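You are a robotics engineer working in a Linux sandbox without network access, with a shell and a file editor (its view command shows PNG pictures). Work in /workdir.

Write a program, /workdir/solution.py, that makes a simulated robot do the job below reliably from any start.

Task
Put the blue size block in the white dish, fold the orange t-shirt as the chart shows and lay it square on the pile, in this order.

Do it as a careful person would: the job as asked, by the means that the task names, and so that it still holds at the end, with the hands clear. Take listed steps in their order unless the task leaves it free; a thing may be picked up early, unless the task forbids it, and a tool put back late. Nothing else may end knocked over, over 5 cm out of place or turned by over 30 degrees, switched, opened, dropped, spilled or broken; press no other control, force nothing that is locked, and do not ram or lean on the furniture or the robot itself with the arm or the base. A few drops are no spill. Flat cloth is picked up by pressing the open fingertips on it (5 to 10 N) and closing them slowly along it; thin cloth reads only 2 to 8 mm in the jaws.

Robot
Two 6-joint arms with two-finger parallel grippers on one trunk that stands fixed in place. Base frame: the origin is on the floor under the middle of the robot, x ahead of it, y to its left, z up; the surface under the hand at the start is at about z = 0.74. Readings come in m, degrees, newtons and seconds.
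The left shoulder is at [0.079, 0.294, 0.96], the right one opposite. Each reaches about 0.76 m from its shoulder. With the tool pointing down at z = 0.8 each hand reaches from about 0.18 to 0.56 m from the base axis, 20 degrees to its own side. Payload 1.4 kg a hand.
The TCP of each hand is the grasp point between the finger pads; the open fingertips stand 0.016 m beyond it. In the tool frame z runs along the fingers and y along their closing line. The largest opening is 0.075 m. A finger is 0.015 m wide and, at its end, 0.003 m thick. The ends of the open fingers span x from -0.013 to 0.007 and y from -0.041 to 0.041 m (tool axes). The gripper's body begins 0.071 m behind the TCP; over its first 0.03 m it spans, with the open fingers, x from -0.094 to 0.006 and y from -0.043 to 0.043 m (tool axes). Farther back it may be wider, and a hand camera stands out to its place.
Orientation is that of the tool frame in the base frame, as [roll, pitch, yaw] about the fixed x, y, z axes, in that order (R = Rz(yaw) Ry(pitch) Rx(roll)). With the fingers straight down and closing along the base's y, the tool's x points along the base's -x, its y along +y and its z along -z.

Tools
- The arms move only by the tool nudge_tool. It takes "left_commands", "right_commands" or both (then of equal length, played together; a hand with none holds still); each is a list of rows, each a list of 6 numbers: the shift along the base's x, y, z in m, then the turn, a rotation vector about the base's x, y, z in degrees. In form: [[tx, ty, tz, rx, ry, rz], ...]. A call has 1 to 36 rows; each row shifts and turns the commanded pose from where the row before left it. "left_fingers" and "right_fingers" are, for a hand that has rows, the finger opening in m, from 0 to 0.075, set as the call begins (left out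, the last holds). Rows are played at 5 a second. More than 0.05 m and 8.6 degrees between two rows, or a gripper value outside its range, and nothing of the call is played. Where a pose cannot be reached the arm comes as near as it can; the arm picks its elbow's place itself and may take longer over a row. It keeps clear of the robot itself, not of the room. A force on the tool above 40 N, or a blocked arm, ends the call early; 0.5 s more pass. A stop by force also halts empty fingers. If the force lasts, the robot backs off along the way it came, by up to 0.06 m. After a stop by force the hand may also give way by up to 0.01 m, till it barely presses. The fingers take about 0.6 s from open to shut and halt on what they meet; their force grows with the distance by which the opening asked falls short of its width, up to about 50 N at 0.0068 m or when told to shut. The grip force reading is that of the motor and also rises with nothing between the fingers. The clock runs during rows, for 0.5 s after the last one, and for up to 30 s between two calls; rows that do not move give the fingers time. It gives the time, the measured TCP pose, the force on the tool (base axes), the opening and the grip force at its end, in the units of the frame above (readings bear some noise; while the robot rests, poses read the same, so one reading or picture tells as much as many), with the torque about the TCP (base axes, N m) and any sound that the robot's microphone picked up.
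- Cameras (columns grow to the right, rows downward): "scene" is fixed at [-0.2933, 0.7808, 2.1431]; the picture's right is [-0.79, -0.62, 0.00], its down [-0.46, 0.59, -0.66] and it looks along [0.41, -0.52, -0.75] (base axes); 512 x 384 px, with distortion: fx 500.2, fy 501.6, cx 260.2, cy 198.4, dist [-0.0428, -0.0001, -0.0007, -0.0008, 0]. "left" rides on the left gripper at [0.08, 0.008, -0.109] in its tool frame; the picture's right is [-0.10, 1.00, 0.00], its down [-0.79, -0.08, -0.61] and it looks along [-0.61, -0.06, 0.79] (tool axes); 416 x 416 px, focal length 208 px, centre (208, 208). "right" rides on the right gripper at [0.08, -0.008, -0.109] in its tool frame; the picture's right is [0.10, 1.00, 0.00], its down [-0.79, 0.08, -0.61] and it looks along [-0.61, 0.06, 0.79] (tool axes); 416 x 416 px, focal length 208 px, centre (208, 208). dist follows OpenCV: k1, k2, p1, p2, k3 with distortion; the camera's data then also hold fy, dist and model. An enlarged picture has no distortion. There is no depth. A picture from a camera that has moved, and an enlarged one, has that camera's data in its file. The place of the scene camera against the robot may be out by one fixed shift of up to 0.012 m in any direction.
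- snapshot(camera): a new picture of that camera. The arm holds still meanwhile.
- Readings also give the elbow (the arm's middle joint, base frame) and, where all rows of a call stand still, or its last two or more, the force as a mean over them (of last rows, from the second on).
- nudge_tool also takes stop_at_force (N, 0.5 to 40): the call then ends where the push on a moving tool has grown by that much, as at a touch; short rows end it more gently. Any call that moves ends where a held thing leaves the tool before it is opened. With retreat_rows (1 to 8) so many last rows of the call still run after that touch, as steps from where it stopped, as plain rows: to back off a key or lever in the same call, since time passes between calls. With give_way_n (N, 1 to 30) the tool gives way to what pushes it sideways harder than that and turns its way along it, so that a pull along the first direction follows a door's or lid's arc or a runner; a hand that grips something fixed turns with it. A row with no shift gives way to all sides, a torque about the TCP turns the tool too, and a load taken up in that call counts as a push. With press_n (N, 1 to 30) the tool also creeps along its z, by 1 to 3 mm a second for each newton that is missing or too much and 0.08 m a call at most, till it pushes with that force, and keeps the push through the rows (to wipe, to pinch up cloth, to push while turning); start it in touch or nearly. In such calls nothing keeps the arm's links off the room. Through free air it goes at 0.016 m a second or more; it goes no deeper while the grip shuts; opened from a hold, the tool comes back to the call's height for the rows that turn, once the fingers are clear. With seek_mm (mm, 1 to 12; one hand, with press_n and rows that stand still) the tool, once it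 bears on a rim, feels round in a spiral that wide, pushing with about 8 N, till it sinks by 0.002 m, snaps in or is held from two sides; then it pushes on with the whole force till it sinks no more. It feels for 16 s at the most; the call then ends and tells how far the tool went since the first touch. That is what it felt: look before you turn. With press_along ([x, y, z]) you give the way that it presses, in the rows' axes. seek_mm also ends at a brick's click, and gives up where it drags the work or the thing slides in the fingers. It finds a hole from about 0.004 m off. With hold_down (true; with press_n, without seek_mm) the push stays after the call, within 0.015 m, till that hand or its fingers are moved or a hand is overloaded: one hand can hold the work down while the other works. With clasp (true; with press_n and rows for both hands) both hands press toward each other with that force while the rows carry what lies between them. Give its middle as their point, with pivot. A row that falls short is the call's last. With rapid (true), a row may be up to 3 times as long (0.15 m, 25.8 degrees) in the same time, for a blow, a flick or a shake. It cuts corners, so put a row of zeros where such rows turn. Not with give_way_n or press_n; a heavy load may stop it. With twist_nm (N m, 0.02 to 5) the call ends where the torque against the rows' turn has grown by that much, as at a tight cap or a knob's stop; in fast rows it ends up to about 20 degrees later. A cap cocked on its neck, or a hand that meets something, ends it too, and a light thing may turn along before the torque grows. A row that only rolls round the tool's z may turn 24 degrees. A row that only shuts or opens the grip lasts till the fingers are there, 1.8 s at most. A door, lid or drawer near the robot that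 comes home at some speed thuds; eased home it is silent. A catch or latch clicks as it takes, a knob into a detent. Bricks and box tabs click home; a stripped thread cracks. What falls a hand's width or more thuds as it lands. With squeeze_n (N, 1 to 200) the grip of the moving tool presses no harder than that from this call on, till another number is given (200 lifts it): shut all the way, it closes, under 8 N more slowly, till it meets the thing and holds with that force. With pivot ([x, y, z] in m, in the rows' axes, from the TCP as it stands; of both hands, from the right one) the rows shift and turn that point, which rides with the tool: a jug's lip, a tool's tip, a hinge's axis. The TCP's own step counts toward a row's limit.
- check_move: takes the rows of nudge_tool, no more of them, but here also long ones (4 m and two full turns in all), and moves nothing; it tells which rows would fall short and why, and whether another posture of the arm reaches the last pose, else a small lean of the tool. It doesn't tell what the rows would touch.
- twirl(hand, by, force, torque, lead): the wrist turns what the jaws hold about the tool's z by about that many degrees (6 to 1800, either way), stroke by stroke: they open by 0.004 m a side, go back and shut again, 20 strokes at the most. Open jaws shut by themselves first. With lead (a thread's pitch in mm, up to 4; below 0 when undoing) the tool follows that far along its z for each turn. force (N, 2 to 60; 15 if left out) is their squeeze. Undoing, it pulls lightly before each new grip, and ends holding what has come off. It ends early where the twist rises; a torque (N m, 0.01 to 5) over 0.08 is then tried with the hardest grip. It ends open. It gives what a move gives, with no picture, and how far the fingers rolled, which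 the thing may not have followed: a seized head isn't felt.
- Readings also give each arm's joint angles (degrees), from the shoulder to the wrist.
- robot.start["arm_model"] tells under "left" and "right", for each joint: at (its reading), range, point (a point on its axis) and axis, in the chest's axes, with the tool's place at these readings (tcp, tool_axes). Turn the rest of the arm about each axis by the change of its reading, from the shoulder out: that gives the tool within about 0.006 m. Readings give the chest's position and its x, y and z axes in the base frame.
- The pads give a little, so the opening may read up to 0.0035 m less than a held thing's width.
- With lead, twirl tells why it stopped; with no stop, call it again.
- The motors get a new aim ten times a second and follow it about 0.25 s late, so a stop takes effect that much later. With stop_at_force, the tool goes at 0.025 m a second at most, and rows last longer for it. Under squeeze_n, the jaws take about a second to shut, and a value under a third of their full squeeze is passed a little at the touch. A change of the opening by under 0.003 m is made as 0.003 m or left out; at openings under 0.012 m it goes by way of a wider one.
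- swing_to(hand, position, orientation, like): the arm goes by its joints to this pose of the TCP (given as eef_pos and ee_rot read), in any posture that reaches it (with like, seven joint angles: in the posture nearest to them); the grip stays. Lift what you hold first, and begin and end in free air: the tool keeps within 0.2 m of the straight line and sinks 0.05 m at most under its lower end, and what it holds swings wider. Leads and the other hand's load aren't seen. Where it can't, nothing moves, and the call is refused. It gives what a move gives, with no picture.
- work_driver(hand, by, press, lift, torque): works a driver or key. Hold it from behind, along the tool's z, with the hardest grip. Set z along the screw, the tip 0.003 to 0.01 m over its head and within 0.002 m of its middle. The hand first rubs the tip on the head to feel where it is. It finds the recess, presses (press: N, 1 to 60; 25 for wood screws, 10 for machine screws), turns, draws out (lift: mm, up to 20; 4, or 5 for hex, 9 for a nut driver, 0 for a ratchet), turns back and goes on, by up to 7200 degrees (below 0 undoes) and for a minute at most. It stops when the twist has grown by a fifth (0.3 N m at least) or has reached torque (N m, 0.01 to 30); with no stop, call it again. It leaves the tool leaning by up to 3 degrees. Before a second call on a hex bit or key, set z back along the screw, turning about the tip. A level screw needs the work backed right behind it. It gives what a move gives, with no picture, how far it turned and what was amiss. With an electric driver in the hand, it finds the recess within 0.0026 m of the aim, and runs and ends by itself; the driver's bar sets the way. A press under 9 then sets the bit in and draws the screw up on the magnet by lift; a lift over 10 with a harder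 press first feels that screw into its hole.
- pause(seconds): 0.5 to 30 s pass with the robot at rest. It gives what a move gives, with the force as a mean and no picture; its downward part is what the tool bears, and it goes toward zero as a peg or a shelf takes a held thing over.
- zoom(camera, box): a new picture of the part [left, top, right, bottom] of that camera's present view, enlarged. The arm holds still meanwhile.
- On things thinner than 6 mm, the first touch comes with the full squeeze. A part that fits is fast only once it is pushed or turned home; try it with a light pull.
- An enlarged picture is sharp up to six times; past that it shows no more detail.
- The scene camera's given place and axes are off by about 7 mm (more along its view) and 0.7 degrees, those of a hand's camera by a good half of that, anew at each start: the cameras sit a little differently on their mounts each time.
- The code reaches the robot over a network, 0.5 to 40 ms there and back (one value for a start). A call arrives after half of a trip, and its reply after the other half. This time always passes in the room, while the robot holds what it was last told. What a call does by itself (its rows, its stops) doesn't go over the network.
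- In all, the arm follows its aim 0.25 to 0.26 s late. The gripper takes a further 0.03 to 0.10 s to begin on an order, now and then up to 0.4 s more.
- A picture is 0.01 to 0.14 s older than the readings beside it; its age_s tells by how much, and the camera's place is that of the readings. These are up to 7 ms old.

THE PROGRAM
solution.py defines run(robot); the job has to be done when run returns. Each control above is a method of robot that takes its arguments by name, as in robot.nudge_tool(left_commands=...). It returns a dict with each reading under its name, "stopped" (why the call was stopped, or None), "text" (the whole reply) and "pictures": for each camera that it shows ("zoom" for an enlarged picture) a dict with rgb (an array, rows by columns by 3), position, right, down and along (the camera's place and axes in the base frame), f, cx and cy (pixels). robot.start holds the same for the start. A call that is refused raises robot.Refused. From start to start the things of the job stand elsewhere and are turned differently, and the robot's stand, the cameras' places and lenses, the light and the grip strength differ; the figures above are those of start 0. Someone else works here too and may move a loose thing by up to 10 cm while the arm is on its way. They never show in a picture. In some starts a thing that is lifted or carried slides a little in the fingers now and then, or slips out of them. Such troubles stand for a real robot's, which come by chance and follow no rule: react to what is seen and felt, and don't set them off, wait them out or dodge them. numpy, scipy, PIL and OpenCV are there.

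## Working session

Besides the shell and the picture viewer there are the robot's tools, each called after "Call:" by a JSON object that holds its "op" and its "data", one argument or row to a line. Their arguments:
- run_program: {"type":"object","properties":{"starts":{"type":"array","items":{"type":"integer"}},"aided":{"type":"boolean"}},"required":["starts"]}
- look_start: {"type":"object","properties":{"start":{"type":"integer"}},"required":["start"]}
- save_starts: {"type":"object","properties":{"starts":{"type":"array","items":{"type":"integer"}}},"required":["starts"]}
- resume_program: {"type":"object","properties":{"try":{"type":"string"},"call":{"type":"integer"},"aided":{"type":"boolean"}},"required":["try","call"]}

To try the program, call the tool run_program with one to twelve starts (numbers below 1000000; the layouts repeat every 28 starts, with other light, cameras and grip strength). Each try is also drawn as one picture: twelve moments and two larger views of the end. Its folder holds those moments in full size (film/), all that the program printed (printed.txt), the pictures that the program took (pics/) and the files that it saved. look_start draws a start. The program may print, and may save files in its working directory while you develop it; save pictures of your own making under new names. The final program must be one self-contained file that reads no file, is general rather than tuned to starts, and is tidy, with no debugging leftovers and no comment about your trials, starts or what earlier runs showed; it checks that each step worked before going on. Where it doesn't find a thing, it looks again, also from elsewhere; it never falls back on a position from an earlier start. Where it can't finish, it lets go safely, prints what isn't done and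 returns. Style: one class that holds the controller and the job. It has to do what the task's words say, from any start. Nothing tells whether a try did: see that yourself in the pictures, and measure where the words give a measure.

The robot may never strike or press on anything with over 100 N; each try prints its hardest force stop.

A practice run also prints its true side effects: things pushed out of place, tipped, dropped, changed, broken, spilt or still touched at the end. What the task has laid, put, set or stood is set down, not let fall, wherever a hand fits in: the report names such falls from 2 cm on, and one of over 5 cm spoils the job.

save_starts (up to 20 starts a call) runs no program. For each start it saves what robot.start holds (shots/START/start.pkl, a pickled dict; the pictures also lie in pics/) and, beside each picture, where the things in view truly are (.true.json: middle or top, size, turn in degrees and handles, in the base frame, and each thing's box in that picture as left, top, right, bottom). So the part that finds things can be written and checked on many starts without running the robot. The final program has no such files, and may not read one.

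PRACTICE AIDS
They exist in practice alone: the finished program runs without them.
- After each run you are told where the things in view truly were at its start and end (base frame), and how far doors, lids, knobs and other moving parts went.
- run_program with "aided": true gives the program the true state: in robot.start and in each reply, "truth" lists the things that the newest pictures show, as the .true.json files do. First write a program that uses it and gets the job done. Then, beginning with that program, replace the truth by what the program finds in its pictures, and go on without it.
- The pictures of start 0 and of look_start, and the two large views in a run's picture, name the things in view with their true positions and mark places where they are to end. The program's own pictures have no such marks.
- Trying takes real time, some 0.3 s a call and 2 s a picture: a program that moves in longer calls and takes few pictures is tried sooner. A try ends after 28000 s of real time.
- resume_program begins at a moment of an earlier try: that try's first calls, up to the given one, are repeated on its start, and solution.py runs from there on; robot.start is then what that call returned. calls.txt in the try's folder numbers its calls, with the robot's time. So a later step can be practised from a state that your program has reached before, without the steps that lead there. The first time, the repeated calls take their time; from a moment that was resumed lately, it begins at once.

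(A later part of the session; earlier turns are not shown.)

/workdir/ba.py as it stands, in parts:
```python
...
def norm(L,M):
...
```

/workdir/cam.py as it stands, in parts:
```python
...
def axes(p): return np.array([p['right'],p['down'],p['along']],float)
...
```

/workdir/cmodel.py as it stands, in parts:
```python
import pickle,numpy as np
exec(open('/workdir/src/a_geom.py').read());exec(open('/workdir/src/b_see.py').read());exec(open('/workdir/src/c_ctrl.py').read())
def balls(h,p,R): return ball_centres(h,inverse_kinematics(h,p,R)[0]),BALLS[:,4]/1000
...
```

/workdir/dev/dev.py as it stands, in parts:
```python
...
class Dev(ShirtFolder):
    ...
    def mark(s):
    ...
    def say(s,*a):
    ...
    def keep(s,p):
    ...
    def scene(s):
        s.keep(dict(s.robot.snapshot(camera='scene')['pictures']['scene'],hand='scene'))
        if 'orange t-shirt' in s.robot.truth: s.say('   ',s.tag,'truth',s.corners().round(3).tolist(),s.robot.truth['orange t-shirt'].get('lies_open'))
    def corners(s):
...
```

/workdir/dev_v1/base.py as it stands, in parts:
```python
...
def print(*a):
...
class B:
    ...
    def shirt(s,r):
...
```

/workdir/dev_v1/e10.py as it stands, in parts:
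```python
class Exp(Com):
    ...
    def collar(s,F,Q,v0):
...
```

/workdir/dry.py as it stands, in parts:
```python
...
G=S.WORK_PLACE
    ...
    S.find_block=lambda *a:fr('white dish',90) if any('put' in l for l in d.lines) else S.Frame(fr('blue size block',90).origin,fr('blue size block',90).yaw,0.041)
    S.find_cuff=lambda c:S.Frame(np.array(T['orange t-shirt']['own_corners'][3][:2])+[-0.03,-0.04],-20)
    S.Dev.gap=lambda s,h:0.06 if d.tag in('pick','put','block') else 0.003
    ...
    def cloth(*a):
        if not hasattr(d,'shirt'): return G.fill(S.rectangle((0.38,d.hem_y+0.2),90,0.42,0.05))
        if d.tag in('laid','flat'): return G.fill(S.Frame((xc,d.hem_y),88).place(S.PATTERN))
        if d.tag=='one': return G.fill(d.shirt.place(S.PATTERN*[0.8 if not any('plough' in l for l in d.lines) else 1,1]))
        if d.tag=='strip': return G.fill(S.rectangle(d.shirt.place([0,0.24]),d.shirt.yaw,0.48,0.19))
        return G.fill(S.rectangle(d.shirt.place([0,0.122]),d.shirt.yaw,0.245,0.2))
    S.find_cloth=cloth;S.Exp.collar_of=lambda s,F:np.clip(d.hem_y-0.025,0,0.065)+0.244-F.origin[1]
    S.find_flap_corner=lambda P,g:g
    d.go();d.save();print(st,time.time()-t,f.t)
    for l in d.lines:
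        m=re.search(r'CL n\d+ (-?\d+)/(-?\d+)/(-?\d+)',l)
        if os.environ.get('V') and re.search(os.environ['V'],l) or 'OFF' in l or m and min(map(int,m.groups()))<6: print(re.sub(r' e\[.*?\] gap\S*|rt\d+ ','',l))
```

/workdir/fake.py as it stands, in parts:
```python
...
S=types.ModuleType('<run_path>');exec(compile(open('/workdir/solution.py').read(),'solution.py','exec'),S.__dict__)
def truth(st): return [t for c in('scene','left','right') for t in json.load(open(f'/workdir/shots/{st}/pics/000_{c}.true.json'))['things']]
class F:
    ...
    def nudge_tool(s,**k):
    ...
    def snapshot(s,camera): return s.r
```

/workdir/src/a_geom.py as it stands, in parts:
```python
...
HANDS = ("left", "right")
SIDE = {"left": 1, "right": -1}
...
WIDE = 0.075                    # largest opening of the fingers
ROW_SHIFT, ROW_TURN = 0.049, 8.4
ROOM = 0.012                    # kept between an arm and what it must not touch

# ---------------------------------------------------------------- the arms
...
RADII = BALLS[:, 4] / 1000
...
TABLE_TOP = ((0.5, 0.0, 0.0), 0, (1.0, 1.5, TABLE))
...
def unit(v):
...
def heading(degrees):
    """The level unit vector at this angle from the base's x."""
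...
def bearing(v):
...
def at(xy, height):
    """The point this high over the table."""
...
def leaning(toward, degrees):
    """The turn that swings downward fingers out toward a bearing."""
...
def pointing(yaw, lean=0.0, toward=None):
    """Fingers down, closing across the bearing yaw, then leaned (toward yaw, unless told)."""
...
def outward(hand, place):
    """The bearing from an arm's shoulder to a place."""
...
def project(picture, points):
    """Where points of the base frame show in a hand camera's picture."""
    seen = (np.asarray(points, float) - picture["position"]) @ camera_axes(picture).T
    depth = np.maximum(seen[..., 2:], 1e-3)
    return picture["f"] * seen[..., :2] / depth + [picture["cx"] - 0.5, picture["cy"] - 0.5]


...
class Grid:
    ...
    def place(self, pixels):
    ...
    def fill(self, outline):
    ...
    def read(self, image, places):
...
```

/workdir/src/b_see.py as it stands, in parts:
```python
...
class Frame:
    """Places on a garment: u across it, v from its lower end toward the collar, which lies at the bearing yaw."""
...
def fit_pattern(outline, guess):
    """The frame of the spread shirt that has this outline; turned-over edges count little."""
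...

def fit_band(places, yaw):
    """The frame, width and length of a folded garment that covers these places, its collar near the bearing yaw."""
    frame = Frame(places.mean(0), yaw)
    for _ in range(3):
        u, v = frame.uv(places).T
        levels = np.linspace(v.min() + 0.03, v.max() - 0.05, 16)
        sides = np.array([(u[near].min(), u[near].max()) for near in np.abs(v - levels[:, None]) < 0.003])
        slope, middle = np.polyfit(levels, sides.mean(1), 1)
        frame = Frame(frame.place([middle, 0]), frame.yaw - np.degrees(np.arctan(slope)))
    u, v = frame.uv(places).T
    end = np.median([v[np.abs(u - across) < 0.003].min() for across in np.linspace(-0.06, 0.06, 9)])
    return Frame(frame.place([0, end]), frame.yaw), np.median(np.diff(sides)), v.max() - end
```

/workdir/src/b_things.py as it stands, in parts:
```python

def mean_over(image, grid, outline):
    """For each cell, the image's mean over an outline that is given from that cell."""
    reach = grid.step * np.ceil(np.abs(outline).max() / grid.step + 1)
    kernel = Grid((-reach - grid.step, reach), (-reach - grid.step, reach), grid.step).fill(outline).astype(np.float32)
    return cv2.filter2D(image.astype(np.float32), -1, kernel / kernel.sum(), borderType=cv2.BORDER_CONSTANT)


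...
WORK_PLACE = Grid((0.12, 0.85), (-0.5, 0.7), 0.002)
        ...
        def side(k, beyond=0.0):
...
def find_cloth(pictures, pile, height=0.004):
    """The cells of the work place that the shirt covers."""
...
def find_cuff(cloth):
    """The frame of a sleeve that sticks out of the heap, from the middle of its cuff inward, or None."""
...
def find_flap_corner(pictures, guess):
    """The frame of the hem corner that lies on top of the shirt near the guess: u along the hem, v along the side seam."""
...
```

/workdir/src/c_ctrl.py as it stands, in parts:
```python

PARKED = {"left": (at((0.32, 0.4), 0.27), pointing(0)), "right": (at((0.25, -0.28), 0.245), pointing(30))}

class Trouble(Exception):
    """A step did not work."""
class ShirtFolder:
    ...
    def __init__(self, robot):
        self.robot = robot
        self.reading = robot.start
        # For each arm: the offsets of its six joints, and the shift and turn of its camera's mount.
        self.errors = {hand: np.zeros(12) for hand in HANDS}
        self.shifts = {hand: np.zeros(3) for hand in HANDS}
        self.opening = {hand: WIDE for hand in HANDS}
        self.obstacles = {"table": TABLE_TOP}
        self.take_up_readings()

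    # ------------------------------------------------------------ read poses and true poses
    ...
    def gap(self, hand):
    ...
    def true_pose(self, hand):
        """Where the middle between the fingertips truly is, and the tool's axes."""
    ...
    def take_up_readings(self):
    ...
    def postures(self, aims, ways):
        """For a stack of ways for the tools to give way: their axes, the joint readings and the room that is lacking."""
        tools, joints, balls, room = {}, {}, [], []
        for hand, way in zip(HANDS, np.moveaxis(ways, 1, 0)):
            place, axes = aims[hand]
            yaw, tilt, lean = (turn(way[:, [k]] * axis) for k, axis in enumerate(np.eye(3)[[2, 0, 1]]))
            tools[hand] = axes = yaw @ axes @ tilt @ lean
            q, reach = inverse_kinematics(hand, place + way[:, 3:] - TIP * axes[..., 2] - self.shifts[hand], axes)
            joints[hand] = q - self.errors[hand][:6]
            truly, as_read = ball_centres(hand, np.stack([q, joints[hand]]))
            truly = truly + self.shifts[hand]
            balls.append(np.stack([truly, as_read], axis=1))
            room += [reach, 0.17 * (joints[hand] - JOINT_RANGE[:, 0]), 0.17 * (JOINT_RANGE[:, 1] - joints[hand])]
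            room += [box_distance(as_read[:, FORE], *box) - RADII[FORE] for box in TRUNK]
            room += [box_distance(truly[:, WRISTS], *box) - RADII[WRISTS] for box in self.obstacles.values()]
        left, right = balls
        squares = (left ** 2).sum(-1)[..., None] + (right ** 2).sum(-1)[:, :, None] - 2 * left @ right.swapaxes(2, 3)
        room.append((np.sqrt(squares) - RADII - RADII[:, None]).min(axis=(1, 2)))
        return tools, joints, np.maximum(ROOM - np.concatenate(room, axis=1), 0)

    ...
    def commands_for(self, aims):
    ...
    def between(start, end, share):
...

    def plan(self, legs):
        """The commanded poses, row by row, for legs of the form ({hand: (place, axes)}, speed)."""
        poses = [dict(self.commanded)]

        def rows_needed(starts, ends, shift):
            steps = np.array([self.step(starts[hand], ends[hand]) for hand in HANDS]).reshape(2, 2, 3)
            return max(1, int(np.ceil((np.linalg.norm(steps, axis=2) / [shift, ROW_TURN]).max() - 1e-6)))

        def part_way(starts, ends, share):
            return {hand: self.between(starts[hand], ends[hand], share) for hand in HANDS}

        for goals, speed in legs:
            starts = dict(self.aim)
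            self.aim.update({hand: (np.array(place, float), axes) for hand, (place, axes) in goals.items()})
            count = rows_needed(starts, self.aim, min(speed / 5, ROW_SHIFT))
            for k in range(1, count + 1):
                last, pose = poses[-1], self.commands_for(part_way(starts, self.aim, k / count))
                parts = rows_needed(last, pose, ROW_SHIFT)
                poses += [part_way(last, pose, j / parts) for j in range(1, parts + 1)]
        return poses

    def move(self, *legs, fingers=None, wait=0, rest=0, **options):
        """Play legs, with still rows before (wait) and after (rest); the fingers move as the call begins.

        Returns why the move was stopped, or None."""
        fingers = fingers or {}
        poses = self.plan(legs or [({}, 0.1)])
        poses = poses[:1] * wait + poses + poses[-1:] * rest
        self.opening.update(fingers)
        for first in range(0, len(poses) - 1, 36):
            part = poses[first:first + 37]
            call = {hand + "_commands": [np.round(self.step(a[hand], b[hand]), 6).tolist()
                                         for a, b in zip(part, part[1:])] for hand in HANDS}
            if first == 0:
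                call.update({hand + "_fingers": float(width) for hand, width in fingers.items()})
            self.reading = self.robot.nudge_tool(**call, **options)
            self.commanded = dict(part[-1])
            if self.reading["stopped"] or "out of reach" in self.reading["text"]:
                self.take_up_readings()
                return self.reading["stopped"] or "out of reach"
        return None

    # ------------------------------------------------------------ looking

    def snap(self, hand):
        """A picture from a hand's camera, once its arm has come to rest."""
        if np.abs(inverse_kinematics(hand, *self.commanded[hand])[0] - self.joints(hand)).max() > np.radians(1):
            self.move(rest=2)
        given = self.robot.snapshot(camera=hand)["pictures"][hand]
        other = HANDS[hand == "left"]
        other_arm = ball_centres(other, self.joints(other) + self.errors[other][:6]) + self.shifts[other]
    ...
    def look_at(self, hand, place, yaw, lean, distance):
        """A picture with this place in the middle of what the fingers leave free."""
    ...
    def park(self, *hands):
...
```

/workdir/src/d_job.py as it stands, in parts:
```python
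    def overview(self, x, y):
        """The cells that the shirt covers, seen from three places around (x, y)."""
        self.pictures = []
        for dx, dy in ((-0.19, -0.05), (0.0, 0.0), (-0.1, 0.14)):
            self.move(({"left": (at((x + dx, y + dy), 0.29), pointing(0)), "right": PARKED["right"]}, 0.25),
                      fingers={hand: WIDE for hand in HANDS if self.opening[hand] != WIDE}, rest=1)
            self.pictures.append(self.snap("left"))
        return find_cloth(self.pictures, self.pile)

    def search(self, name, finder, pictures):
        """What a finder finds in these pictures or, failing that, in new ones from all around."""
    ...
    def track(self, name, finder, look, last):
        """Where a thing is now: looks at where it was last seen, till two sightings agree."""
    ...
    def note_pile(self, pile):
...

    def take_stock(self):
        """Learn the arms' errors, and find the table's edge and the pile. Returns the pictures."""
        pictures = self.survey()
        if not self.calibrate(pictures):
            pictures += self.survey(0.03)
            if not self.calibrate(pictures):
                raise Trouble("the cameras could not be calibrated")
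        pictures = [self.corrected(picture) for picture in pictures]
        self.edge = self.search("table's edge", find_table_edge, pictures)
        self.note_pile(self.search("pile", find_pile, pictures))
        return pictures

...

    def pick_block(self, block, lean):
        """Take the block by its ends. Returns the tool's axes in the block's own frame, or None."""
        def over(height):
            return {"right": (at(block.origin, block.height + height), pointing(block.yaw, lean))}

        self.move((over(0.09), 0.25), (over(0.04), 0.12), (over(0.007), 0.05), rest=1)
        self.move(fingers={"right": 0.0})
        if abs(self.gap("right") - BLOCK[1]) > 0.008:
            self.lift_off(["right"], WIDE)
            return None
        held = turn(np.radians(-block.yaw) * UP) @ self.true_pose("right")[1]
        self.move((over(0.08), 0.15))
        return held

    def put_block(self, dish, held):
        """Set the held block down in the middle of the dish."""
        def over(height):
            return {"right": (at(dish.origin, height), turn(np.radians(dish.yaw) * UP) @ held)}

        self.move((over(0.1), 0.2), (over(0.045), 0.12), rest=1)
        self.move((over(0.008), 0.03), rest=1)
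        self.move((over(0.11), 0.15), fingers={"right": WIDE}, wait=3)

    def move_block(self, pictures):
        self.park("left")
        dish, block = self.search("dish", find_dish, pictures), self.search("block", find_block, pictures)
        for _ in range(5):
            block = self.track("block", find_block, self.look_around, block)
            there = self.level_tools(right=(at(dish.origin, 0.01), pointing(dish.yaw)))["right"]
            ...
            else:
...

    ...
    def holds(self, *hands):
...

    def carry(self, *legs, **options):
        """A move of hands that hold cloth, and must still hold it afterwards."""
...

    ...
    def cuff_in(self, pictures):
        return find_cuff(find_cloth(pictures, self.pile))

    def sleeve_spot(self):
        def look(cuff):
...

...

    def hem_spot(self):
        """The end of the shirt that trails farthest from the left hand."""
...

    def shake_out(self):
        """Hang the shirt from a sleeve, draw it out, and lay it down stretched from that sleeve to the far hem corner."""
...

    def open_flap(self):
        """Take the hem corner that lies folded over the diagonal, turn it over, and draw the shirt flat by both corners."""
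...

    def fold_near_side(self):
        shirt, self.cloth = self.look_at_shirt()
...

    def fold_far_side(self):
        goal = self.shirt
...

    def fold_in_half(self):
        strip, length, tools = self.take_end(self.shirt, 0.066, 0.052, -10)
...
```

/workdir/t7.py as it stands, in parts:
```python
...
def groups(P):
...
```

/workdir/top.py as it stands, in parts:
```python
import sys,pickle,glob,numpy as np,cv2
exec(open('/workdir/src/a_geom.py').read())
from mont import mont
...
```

```bash
cd /workdir && cp -r src src_v2 && python3 - <<'EOF'
import re
def sub(f,a,b,n=1):
    s=open(f).read();assert s.count(a)>=1,(f,a);open(f,'w').write(s.replace(a,b) if n==0 else s.replace(a,b,n))
sub('src/a_geom.py','ROOM = 0.012                    # kept between an arm and what it must not touch','ROOM = 0.012                    # kept between an arm and what it must not touch\nAPART = 0.024                   # kept between the two arms')
c='src/c_ctrl.py'
sub(c,'''        self.obstacles = {"table": TABLE_TOP}
''','''        self.obstacles = {"table": TABLE_TOP}
        self.apart = APART
''')
sub(c,"room.append((np.sqrt(squares) - RADII - RADII[:, None]).min(axis=(1, 2)))","room.append((np.sqrt(squares) - RADII - RADII[:, None]).min(axis=(1, 2)) + ROOM - self.apart)")
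s=open(c).read();i=s.index('    def plan(self');j=s.index('    # ------------------------------------------------------------ looking')
s=s[:i]+'''    def plan(self, legs):
        """The commanded poses, row by row, for legs of the form ({hand: (place, axes)}, speed); and where each leg ends."""
        poses, ends = [dict(self.commanded)], []

        def rows_needed(starts, goals, shift):
            steps = np.array([self.step(starts[hand], goals[hand]) for hand in HANDS]).reshape(2, 2, 3)
            return max(1, int(np.ceil((np.linalg.norm(steps, axis=2) / [shift, ROW_TURN]).max() - 1e-6)))

        def part_way(starts, goals, share):
            return {hand: self.between(starts[hand], goals[hand], share) for hand in HANDS}

        for goals, speed in legs:
            starts = dict(self.aim)
            self.aim.update({hand: (np.array(place, float), axes) for hand, (place, axes) in goals.items()})
            count = rows_needed(starts, self.aim, min(speed / 5, ROW_SHIFT))
            for k in range(1, count + 1):
                last, pose = poses[-1], self.commands_for(part_way(starts, self.aim, k / count))
                parts = rows_needed(last, pose, ROW_SHIFT)
                poses += [part_way(last, pose, j / parts) for j in range(1, parts + 1)]
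            ends.append(len(poses) - 1)
        return poses, ends

    def play(self, poses, fingers):
        """Take the tools through these poses. Returns why that was stopped, or None."""
        self.opening.update(fingers)
        for first in range(0, len(poses) - 1, 36):
            part = poses[first:first + 37]
            call = {hand + "_commands": [np.round(self.step(a[hand], b[hand]), 6).tolist()
                                         for a, b in zip(part, part[1:])] for hand in HANDS}
            if first == 0:
                call.update({hand + "_fingers": float(width) for hand, width in fingers.items()})
            self.reading = self.robot.nudge_tool(**call)
            self.commanded = dict(part[-1])
            if self.reading["stopped"] or SHORT in self.reading["text"]:
                self.take_up_readings()
                return self.reading["stopped"] or SHORT
        return None

    def move(self, *legs, fingers=None, wait=0, rest=0):
        """Play legs, with still rows before (wait) and after (rest); the fingers move as the call begins.

        Where a row falls short, the rest is planned anew with the arms farther apart. Returns why it ended early, or None."""
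        legs = legs or [({}, 0.1)]
        for more in (0.0, 0.012, 0.024):
            self.apart = APART + more
            poses, ends = self.plan(legs)
            stopped = self.play(poses[:1] * wait + poses + poses[-1:] * rest, fingers or {})
            if stopped != SHORT:
                break
            row = np.argmin([sum(np.linalg.norm(pose[hand][0] - self.commanded[hand][0]) for hand in HANDS) for pose in poses])
            legs, fingers, wait = legs[np.searchsorted(ends, row):], None, 0
        self.apart = APART
        return stopped

'''+s[j:]
s=s.replace('''PARKED = {''','''SHORT = "out of reach"
PARKED = {''')
open(c,'w').write(s)

b='src/b_see.py'
s=open(b).read();i=s.index('def fit_band');j=s.index('def mean_over')
s=s[:i]+'''def extent(values, others, levels):
    """The least and the greatest of the values, among the places whose other coordinate is at each of these levels."""
    near = np.abs(others - np.asarray(levels, float)[:, None]) < 0.003
    values = np.ma.array(np.broadcast_to(values, near.shape), mask=~near)
    return values.min(1).filled(0), values.max(1).filled(0)


def fit_band(places, yaw):
    """The frame, width and length of a folded garment that covers these places, its collar near the bearing yaw."""
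    frame = Frame(places.mean(0), yaw)
    for _ in range(3):
        u, v = frame.uv(places).T
        levels = np.linspace(v.min() + 0.03, v.max() - 0.05, 16)
        left, right = extent(u, v, levels)
        slope, middle = np.polyfit(levels, (left + right) / 2, 1)
        frame = Frame(frame.place([middle, 0]), frame.yaw - np.degrees(np.arctan(slope)))
    u, v = frame.uv(places).T
    end = np.median(extent(v, u, np.linspace(-0.06, 0.06, 9))[0])
    return Frame(frame.place([0, end]), frame.yaw), np.median(right - left), v.max() - end


'''+s[j:]
open(b,'w').write(s)

d='src/d_job.py'
s=open(d).read();i=s.index('    def carry(self');
s=s[:i]+'''    def carry(self, *legs, rest=0):
        """A move of hands that hold cloth, and must still hold it afterwards."""
        stopped = self.move(*legs, rest=rest)
        if not self.holds(*[hand for hand in HANDS if self.opening[hand] == 0]):
            raise Trouble("the shirt slipped out of the fingers")
        if stopped:
            raise Trouble(f"a move with the shirt was stopped: {stopped}")

    def take(self, find_spots, opening, depth=0.007, thickness=(0.0012, 0.02)):
        """Pinch the cloth at the spots that a look finds, till each hand holds this much of it. Returns the tools' axes."""
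        for attempt in range(4):
            spots = find_spots()
            tools = self.pinch(spots, opening, depth)
            gaps = [self.gap(hand) for hand in spots]
            if max(gaps) < thickness[1] and min(gaps) > (thickness[0] if attempt < 2 else 0.0012):
                return tools
            self.lift_off(spots, opening)
            opening += 0.005 if max(gaps) < thickness[1] else -0.005
        raise Trouble("the shirt could not be pinched")

    # ------------------------------------------------------------ spreading

    def cuff_in(self, pictures):
        return find_cuff(find_cloth(pictures, self.pile))

    def sleeve_spot(self):
        def look(cuff):
            return [self.look_at("left", at((max(cuff.origin[0], 0.2), cuff.origin[1]), 0), cuff.yaw, -10, 0.3)]

        self.cuff = self.track("sleeve", self.cuff_in, look, self.cuff)
        return {"left": (self.cuff.place([-0.026, 0.03]), pointing(self.cuff.yaw))}

    def hem_spot(self):
        """The end of the shirt that trails farthest from the left hand."""
        x = self.aim["left"][0][0]
        for y in (0.01, -0.04):
            cloth = find_cloth(self.look(right=(at((x - 0.02, self.hem_y + y), 0.205), pointing(60, 30))), self.pile)
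            if cloth.any():
                outline = WORK_PLACE.outline(cloth)
                far = np.linalg.norm(outline - self.aim["left"][0][:2], axis=1)
                tip = outline[far > far.max() - 0.005].mean(0)
                near = WORK_PLACE.places[cloth & (np.linalg.norm(WORK_PLACE.places - tip, axis=-1) < 0.05)]
                inward = unit(near.mean(0) - tip)
                return {"right": (tip + 0.02 * inward, pointing(np.clip(bearing(inward), 50, 100)))}
        raise Trouble("the shirt's hem was not found")

    def shake_out(self):
        """Hang the shirt from a sleeve, draw it out, and lay it down stretched from that sleeve to the far hem corner."""
        self.park("right")
        self.take(self.sleeve_spot, 0.035)
        x, y = max(0.38, self.edge + 0.14), self.hem_y - 0.1

        def left(dy, height):
            return {"left": (at((x, y + dy), height), pointing(0))}, 0.25

        self.carry(({"left": (at(self.aim["left"][0], 0.135), pointing(0))}, 0.25), left(0.1, 0.535), left(0, 0.595), rest=2)
        self.carry(left(0.1, 0.515), left(0.22, 0.465), left(0.36, 0.365), left(0.56, 0.185))
        self.take(self.hem_spot, 0.055)

        def both(place, yaw, span, height):
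            return {"right": (at(place, height), pointing(50)),
                    "left": (at(place + span * heading(yaw), height), pointing(yaw - 70))}

        end = np.array([max(self.edge + 0.125, 0.335), self.hem_y + np.interp(self.hem_y, (0.07, 0.13), (0.06, 0.02))])
        start = np.array([max(end[0] - 0.14, 0.2), end[1] + 0.15])
        self.carry((both(np.array([0.33, end[1] + 0.02]), 88, 0.42, 0.265), 0.25),
                   (both(np.array([0.28, end[1] + 0.04]), 88, 0.53, 0.4), 0.2))
        span = np.linalg.norm(self.true_pose("left")[0] - self.true_pose("right")[0]) - 0.005
        self.carry((both(start, 88, span, 0.4), 0.2), (both(start, 88, span, 0.335), 0.15), rest=1)
        self.carry(*[(both(start + share * (end - start), 88 - 40 * share, span, height), 0.25)
                     for share, height in ((0.2, 0.285), (0.5, 0.205), (0.8, 0.095), (1, 0.02))])
        self.lift_off(["left"], WIDE, height=0.12)

    def open_flap(self):
        """Take the hem corner that lies folded over the diagonal, turn it over, and draw the shirt flat by both corners."""
        near, near_tool = self.aim["right"]
        guess = Frame(near[:2] + [-0.013, 0.305], 0)

        def corner_spot():
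            corner = find_flap_corner(self.look(left=(at(guess.origin + [0.01, 0], 0.13), pointing(0))), guess)
            return {"left": (corner.place([0.016, 0.019]), pointing(-42))}

        tools = dict(self.take(corner_spot, 0.03, depth=0.003, thickness=(0.0012, 0.0038)), right=near_tool)
        x = min(0.49, self.edge + 0.28)
        self.shirt = Frame((x, self.hem_y - 0.015), bearing([near[0] + 0.14 - x, 0.4]))
        corners = {hand: self.shirt.place([0.146 * SIDE[hand], 0.015]) for hand in HANDS}
        starts = {hand: self.aim[hand][0][:2] for hand in HANDS}

        def both(share, height, drawn):
            goals = {"left": corners["left"] + [0, 0.05 * (1 - drawn)], "right": corners["right"]}
            shares = {"left": share, "right": drawn}
            return {hand: (at(starts[hand] + shares[hand] * (goals[hand] - starts[hand]), height if hand == "left" else 0.02),
                           tools[hand]) for hand in HANDS}, 0.15

        self.carry(both(0.08, 0.06, 0), both(0.45, 0.11, 0), both(0.8, 0.07, 0), both(1, 0.03, 0.2), both(1, 0.014, 1))
        self.lift_off(HANDS, WIDE, height=0.12)

    # ------------------------------------------------------------ folding

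    def look_at_shirt(self, middle):
        """The places that the shirt covers; its middle is expected at this (u, v)."""
        cloth = self.overview(*self.shirt.place(middle))
        if cloth.sum() * WORK_PLACE.step ** 2 < 0.03:
            raise Trouble("the shirt was not seen where it was laid")
        return cloth

    def take_side(self, side, look):
        """Pinch hem corner and sleeve tip on the near (-1) or far (1) side. Returns their (u, v) and the tools' axes."""
        tips = {}

        def find_spots():
            uv = self.shirt.uv(WORK_PLACE.places[look() & (WORK_PLACE.places[..., 0] > max(self.edge + 0.01, 0.2))])
            hem, sleeve = uv[uv[:, 1] < 0.1], uv[uv[:, 1] > 0.2]
            if min(len(hem), len(sleeve)) == 0:
                raise Trouble("the shirt does not lie spread")
            tips.update(right=hem[(hem @ [side, -0.7]).argmax()], left=sleeve[(sleeve @ [side, 0.2]).argmax()])
            places = {"right": self.shirt.place(tips["right"] + [-0.013 * side, 0.014]),
                      "left": self.shirt.place(tips["left"] + [-0.015 * side, 0])}
            return {hand: (places[hand], pointing(outward(hand, places[hand]), 25) if side > 0
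                           else pointing(self.shirt.yaw - 90 - 90 * SIDE[hand])) for hand in HANDS}

        return tips, self.take(find_spots, 0.044)

    def turn_side_over(self, side, lands, tools):
        """Swing the held side over, to these (u, v), and let go."""
        starts = {hand: self.shirt.uv(self.aim[hand][0]) for hand in HANDS}

        def swung(hand, share):
            way = lands[hand] - starts[hand]
            height = 0.002 + 0.012 * share + 0.35 * abs(way[0]) * np.sin(np.pi * share)
            return at(self.shirt.place(starts[hand] + way * (1 - np.cos(np.pi * share)) / 2), height), tools[hand]

        self.carry(*[({hand: swung(hand, share) for hand in HANDS}, 0.2) for share in np.arange(1, 7) / 6])
        self.lift_off(HANDS, 0.03, {"right": -side * 0.025 * self.shirt.axes[0]})

    def fold_near_side(self):
        """Draw the shirt within reach of both hands by its near side, and fold that in."""
        def look():
            cloth = self.look_at_shirt([-0.01, 0.24])
            self.shirt = fit_pattern(WORK_PLACE.outline(cloth)[::2], self.shirt)
            return cloth

        tips, tools = self.take_side(-1, look)
        sleeve_u, sleeve_v = np.clip(tips["left"], (-0.26, 0.33), (-0.19, 0.38))
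        self.shirt = Frame((0.405 - 0.1 * self.hem_y, self.hem_y - 0.015), 88 - 20 * self.hem_y)
        grips = {"right": (-0.14, 0.014), "left": (sleeve_u + 0.022, sleeve_v)}
        self.carry(({hand: (at(self.aim[hand][0], 0.014), tools[hand]) for hand in HANDS}, 0.1),
                   ({hand: (at(self.shirt.place(grips[hand]), 0.014), tools[hand]) for hand in HANDS}, 0.15))
        self.turn_side_over(-1, {"right": (-0.04, 0.014), "left": (-0.261 - sleeve_u, sleeve_v + 0.005)}, tools)

    def fold_far_side(self):
        """Fold the far side in, so far that the shirt gets as wide as the pile, and a little narrower at the hem."""
        seen = {}

        def look():
            cloth = self.look_at_shirt([0.03, 0.24])
            u, v = self.shirt.uv(WORK_PLACE.places[cloth]).T
            seen["edge"] = np.median(extent(u, v, [0.05, 0.07, 0.09, 0.3, 0.34, 0.38])[0].reshape(2, 3), axis=1)
            seen["hem"] = np.median(extent(v, u, np.linspace(-0.04, 0.08, 7))[0])
            return cloth

        tips, tools = self.take_side(1, look)
        hem_fold, sleeve_fold = seen["edge"] + [0.17, 0.2]
        self.turn_side_over(1, {"right": (2 * hem_fold - tips["right"][0] + 0.04, seen["hem"] + 0.022),
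                                "left": (2 * sleeve_fold - tips["left"][0] + 0.042, tips["left"][1] - 0.012)}, tools)

    def take_end(self, middle, half_span, opening, yaws):
        """Take the lower end of the folded shirt with both hands. Returns its length and the tools' axes."""
        seen = {}

        def find_spots():
            self.shirt, width, seen["length"] = fit_band(WORK_PLACE.places[self.look_at_shirt([0.01, middle])], self.shirt.yaw)
            yaw = self.shirt.yaw
            tools = {"right": leaning(yaw, 12) @ pointing(yaw - 90 + yaws["right"], 20),
                     "left": leaning(yaw, 8) @ pointing(yaw - 90 + yaws["left"])}
            return {hand: (self.shirt.place([half_span * SIDE[hand], 0.017]), tools[hand]) for hand in HANDS}

        tools = self.take(find_spots, opening, depth=0.01, thickness=(0.0028, 0.02))
        return seen["length"], tools

    def fold_in_half(self):
        """Lift the hem, draw the shirt toward the pile by it, and lay it up to the collar."""
        length, tools = self.take_end(0.24, 0.064, 0.052, {"right": 25, "left": -30})
        strip = self.shirt

        def both(v, height):
            return {hand: (at(strip.place([0.067 * SIDE[hand], v]), height), tools[hand]) for hand in HANDS}, 0.15

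        crease = max(self.hem_y - 0.035, 0.0) - strip.origin[1]
        self.carry(both(-0.02, 0.075), both(crease - 0.145, 0.175), rest=1)
        crease = self.collar_of(strip, crease + 0.244) - 0.244
        way = length - 0.289
        self.carry(both(crease - 0.02, 0.175), both(crease + 0.45 * way, 0.145), both(crease + 0.8 * way, 0.075),
                   both(crease + way, 0.028))
        self.lift_off(HANDS, 0.02, dict.fromkeys(HANDS, 0.05 * strip.axes[1]))
        self.shirt = Frame(strip.place([0, crease]), strip.yaw)

    def collar_of(self, strip, expected):
        """How far along the strip its collar ends: as the right hand sees it, unless the hanging part hides it."""
        u, v = strip.uv(WORK_PLACE.places[find_cloth([self.snap("right")], self.pile, 0.008)]).T
        seen = v[np.abs(u) < 0.08].max(initial=-1)
        return seen if abs(seen - expected) < 0.025 else expected

    def look_at_pile(self):
        return [self.look(right=(at(self.pile.origin + shift, 0.29), pointing(yaw)), left=PARKED["left"])[0]
                for shift, yaw in (((0.0, 0.0), 0), ((-0.1, 0.08), 0), ((-0.06, -0.08), 15))]

    def stack(self):
        """Lift the folded shirt by its crease, turn it, and lay it face up on the pile, collar first."""
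        self.note_pile(self.search("pile", find_pile, self.look_at_pile()))
        half_span = 0.075
        length, tools = self.take_end(0.16, half_span, 0.048, {"right": 20, "left": -40})
        packet, goal = self.shirt, Frame(self.pile.place([0, -length / 2]), self.pile.yaw)
        last = {"left": pointing(goal.yaw + 35), "right": pointing(goal.yaw + 60)}

        def both(v, height):
            return {hand: (at(packet.place([half_span * SIDE[hand], v]), height), tools[hand]) for hand in HANDS}, 0.15

        def turned(share):
            middle = packet.origin * (1 - share) + goal.place([0, 0.28]) * share
            across = half_span * heading((packet.yaw - 90) * (1 - share) + (goal.yaw + 90) * share)
            return {hand: (at(middle + SIDE[hand] * across, 0.29), self.between((middle, tools[hand]), (middle, last[hand]), share)[1])
                    for hand in HANDS}, 0.15

        def over_pile(v, height):
            return {hand: (at(goal.place([-half_span * SIDE[hand], v]), height), last[hand]) for hand in HANDS}, 0.1

        self.carry(both(0.02, 0.085), both(0.025, 0.185), both(0.0, 0.29))
        self.carry(*[turned(share) for share in (0.25, 0.5, 0.75, 1)], rest=3)
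        self.carry(over_pile(0.26, 0.24), over_pile(0.195, 0.2), over_pile(0.14, 0.155), over_pile(0.085, 0.1),
                   over_pile(0.04, 0.066))
        self.lift_off(HANDS, 0.02, dict.fromkeys(HANDS, -0.04 * goal.axes[1]))

    def work(self):
        pictures = self.take_stock()
        self.move_block(pictures)
        self.cuff = self.search("sleeve", self.cuff_in, pictures)
        for step in (self.shake_out, self.open_flap, self.fold_near_side, self.fold_far_side, self.fold_in_half, self.stack):
            step()
        self.look_at_pile()
'''
s=s.replace('''        self.pictures = []
        for dx, dy''','''        pictures = []
        for dx, dy''').replace('self.pictures.append','pictures.append').replace('find_cloth(self.pictures','find_cloth(pictures')
open(d,'w').write(s)
EOF
cat > dev/common.py <<'EOF'
def tagged(name,tag):
    def f(s,*a,**k):
        old=s.tag;s.tag=tag(s,*a) if callable(tag) else tag
        try: return getattr(super(Com,s),name)(*a,**k)
        finally: s.tag=old;s.mark()
    return f
class Com(Dev):
    take_stock=tagged('take_stock','survey');move_block=tagged('move_block','block');pick_block=tagged('pick_block','pick');put_block=tagged('put_block','put')
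    sleeve_spot=tagged('sleeve_spot','S1');hem_spot=tagged('hem_spot','tip');shake_out=tagged('shake_out','shake');open_flap=tagged('open_flap','H1')
    fold_near_side=tagged('fold_near_side','flat');fold_far_side=tagged('fold_far_side','one')
    fold_in_half=tagged('fold_in_half','strip');stack=tagged('stack','packet')
    def look_at_pile(s):
        old=s.tag;s.tag='pile' if old=='packet' else 'done'
        P=super().look_at_pile();s.scene();s.tag=old;return P
    def overview(s,x,y):
        c=super().overview(x,y);s.tell();return c
    def tell(s):
        if 'orange t-shirt' in s.robot.truth: s.say('   ',s.tag,'truth',s.corners().round(3).tolist(),s.robot.truth['orange t-shirt'].get('lies_open'),s.robot.truth['orange t-shirt']['top_z'])
    def pinch(s,spots,*a):
        r=super().pinch(spots,*a);s.say('PINCH',s.tag,a,[(h[0],round(s.gap(h)*1000,1)) for h in spots]);return r
    def take_side(s,*a):
        r=super().take_side(*a);s.say('TIPS',s.tag,s.shirt.origin,round(s.shirt.yaw,1),r[0]);return r
    def turn_side_over(s,side,lands,tools):
        s.say('LANDS',{h:np.array(v) for h,v in lands.items()});super().turn_side_over(side,lands,tools)
    def take_end(s,*a):
        r=super().take_end(*a);s.say('END',s.shirt.origin,round(s.shirt.yaw,1),round(r[0],3));return r
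    def collar_of(s,F,e):
        old=s.tag;s.tag='collar';v=super().collar_of(F,e);s.scene();s.tag=old
        s.say('COLLAR',np.array([e,v]),'truth',F.uv(s.corners()[4])[1]+0.011 if 'orange t-shirt' in s.robot.truth else None);return v
    def play(s,poses,fingers):
        r=super().play(poses,fingers)
        if r: s.say('STOP',s.tag,s.reading['text'].replace('\n',' ')[-260:] if r==SHORT else r)
        return r
    def zoom(s,point,size=0.12):
        p=s.robot.snapshot(camera='scene')['pictures']['scene'];c=project(p,point);r=size*p['f']/np.linalg.norm(np.array(p['position'])-point)
        c=np.clip(c,[r*4/3,r],[511-r*4/3,383-r]);box=[int(c[0]-r*4/3),int(c[1]-r),int(c[0]+r*4/3),int(c[1]+r)]
        s.keep(dict(s.robot.zoom(camera='scene',box=box)['pictures']['zoom'],hand='zoom'))
EOF
cat > dev/e18.py <<'EOF'
class Exp(Com):
    def open_flap(s):
        s.tag='laid'
        for dx,dy in ((-0.03,0.33),(0.14,0.3)): s.look(left=(at(s.aim['right'][0][:2]+[dx,dy],0.29),pointing(0)))
        s.tell();super().open_flap()
    def lift_off(s,*a,**k):
        if s.tag=='packet' and len(a)>2: s.tag='lay';s.zoom(at(s.pile.origin,0.06),0.17);s.tag='packet'
        super().lift_off(*a,**k)
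    def go(s):
        s.work();s.tag='end';s.move(({'right':(at((0.25,-0.45),0.3),pointing(0))},0.25));s.zoom(at(s.pile.origin,0.05),0.15);s.tell()
EOF
python3 - <<'EOF'
s=open('/workdir/dry.py').read()
s=s.replace("if d.tag=='one': return G.fill(d.shirt.place(S.PATTERN*[0.8 if not any('plough' in l for l in d.lines) else 1,1]))","if d.tag=='one': return G.fill(d.shirt.place(np.clip(S.PATTERN,[-0.1,0],[0.225,1])))")
s=s.replace("if d.tag in('laid','flat'): return G.fill(S.Frame((xc,d.hem_y),88).place(S.PATTERN))","if d.tag in('laid','flat'): return G.fill(d.shirt.place(S.PATTERN))")
s=s.replace("S.Exp.collar_of=lambda s,F:np.clip(d.hem_y-0.025,0,0.065)+0.244-F.origin[1]","S.Exp.collar_of=lambda s,F,e:e")
s=s.replace("min(map(int,m.groups()))<6","(min(map(int,m.groups()))<6 or int(m[1])<16)").replace("print(st,time.time()-t,f.t)","print(st,round(time.time()-t),round(f.t),'edge',edge,'hem',round(d.hem_y,3))")
open('/workdir/dry.py','w').write(s)
EOF
./mk.sh e18 && V='strip|packet' python3 dry.py 18 5 2>&1 | sed -E 's/ +/ /g; s/\b0\././g' | cut -c1-170
```

```text
Traceback (most recent call last):
 File "/workdir/dry.py", line 22, in <module>
 d.go();d.save();print(st,round(time.time()-t),round(f.t),'edge',edge,'hem',round(d.hem_y,3))
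 ~~~~^^
 File "solution.py", line 1238, in go
 s.work();s.tag='end';s.move(({'right':(at((.25,-.45),.3),pointing(0))},.25));s.zoom(at(s.pile.origin,.05),.15);s.tell()
 ~~~~~~^^
 File "solution.py", line 1131, in work
 step()
 ~~~~^^
 File "solution.py", line 1233, in open_flap
 s.tell();super().open_flap()
 ~~~~~~~~~~~~~~~~~^^
 File "solution.py", line 1195, in f
 try: return getattr(super(Com,s),name)(*a,**k)
 ~~~~~~~~~~~~~~~~~~~~~~~~~~^^^^^^^^
 File "solution.py", line 987, in open_flap
 spots, tools = self.take(corner_spot, .03, depth=.003)
 ~~~~~~~~~^^^^^^^^^^^^^^^^^^^^^^^^^^^^^^^^
 File "solution.py", line 915, in take
 tools = self.pinch(spots, opening + .005 * attempt, **options)
TypeError: Com.pinch() got an unexpected keyword argument 'depth'Traceback (most recent call last):
  File "<stdin>", line 72, in <module>
ValueError: substring not found
```

```bash
cd /workdir && ls -t /tmp/bash_jobs.$UID | head -3; d=$(ls -td /tmp/bash_jobs.$UID/* | sed -n 2p); ls -la $d; tail -3 src/b_see.py; grep -c APART src/c_ctrl.py
```

```text
e8ab6d268bc6
total 232
drwxr-xr-x 13 agent agent  4096 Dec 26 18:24 .
drwxr-xr-x 22 root  root   4096 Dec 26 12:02 ..
drwxr-xr-x  2 agent agent  4096 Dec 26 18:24 __pycache__
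-rw-r--r--  1 agent agent  5328 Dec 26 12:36 ba.py
-rw-r--r--  1 agent agent  1040 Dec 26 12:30 ba2.py
-rw-r--r--  1 agent agent  1059 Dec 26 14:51 balls.pkl
-rw-r--r--  1 agent agent  1203 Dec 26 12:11 cam.py
-rw-r--r--  1 agent agent   731 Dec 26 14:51 cmodel.py
drwxr-xr-x  2 agent agent  4096 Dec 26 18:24 dev
drwxr-xr-x  2 agent agent  4096 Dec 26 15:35 dev_v1
-rw-r--r--  1 agent agent  1940 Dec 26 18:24 dry.py
-rw-r--r--  1 agent agent   383 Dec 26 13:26 emb.py
-rw-r--r--  1 agent agent  2093 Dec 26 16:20 fake.py
-rw-r--r--  1 agent agent  1539 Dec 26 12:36 fitb.py
-rw-r--r--  1 agent agent  1312 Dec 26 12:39 fitc.py
-rw-r--r--  1 agent agent  3183 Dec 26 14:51 fitcoll.py
-rw-r--r--  1 agent agent  2075 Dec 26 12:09 kin.py
-rwxr-xr-x  1 agent agent   326 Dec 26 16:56 lg.sh
-rw-r--r--  1 agent agent  1699 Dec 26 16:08 lib.py
-rwxr-xr-x  1 agent agent   202 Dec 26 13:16 mk.sh
-rw-r--r--  1 agent agent   591 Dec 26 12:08 mont.py
drwxr-xr-x  2 agent agent  4096 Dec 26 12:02 pics
-rw-r--r--  1 agent agent   562 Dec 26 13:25 raw.py
drwxr-xr-x 92 agent agent  4096 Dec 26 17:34 runs
drwxr-xr-x 22 agent agent  4096 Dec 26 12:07 shots
-rw-r--r--  1 agent agent 64651 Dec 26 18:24 solution.py
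drwxr-xr-x  2 agent agent  4096 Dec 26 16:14 src
drwxr-xr-x  2 agent agent  4096 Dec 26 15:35 src_v1
drwxr-xr-x  2 agent agent  4096 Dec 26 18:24 src_v2
drwxr-xr-x  3 agent agent  4096 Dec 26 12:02 start0
-rw-r--r--  1 agent agent   750 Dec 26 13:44 t1.py
-rw-r--r--  1 agent agent   658 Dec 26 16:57 t2.py
-rw-r--r--  1 agent agent  1403 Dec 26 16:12 t3.py
-rw-r--r--  1 agent agent   825 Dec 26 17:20 t4.py
-rw-r--r--  1 agent agent  2025 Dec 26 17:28 t5.py
-rw-r--r--  1 agent agent   827 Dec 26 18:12 t6.py
-rw-r--r--  1 agent agent  1849 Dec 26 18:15 t7.py
-rw-r--r--  1 agent agent  1598 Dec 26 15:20 top.py
drwxr-xr-x  2 agent agent  4096 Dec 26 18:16 v
-rw-r--r--  1 agent agent  1252 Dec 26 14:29 zoomtop.py
    u, v = frame.uv(places).T
    end = np.median([v[np.abs(u - across) < 0.003].min() for across in np.linspace(-0.06, 0.06, 9)])
    return Frame(frame.place([0, end]), frame.yaw), np.median(np.diff(sides)), v.max() - end
3
```

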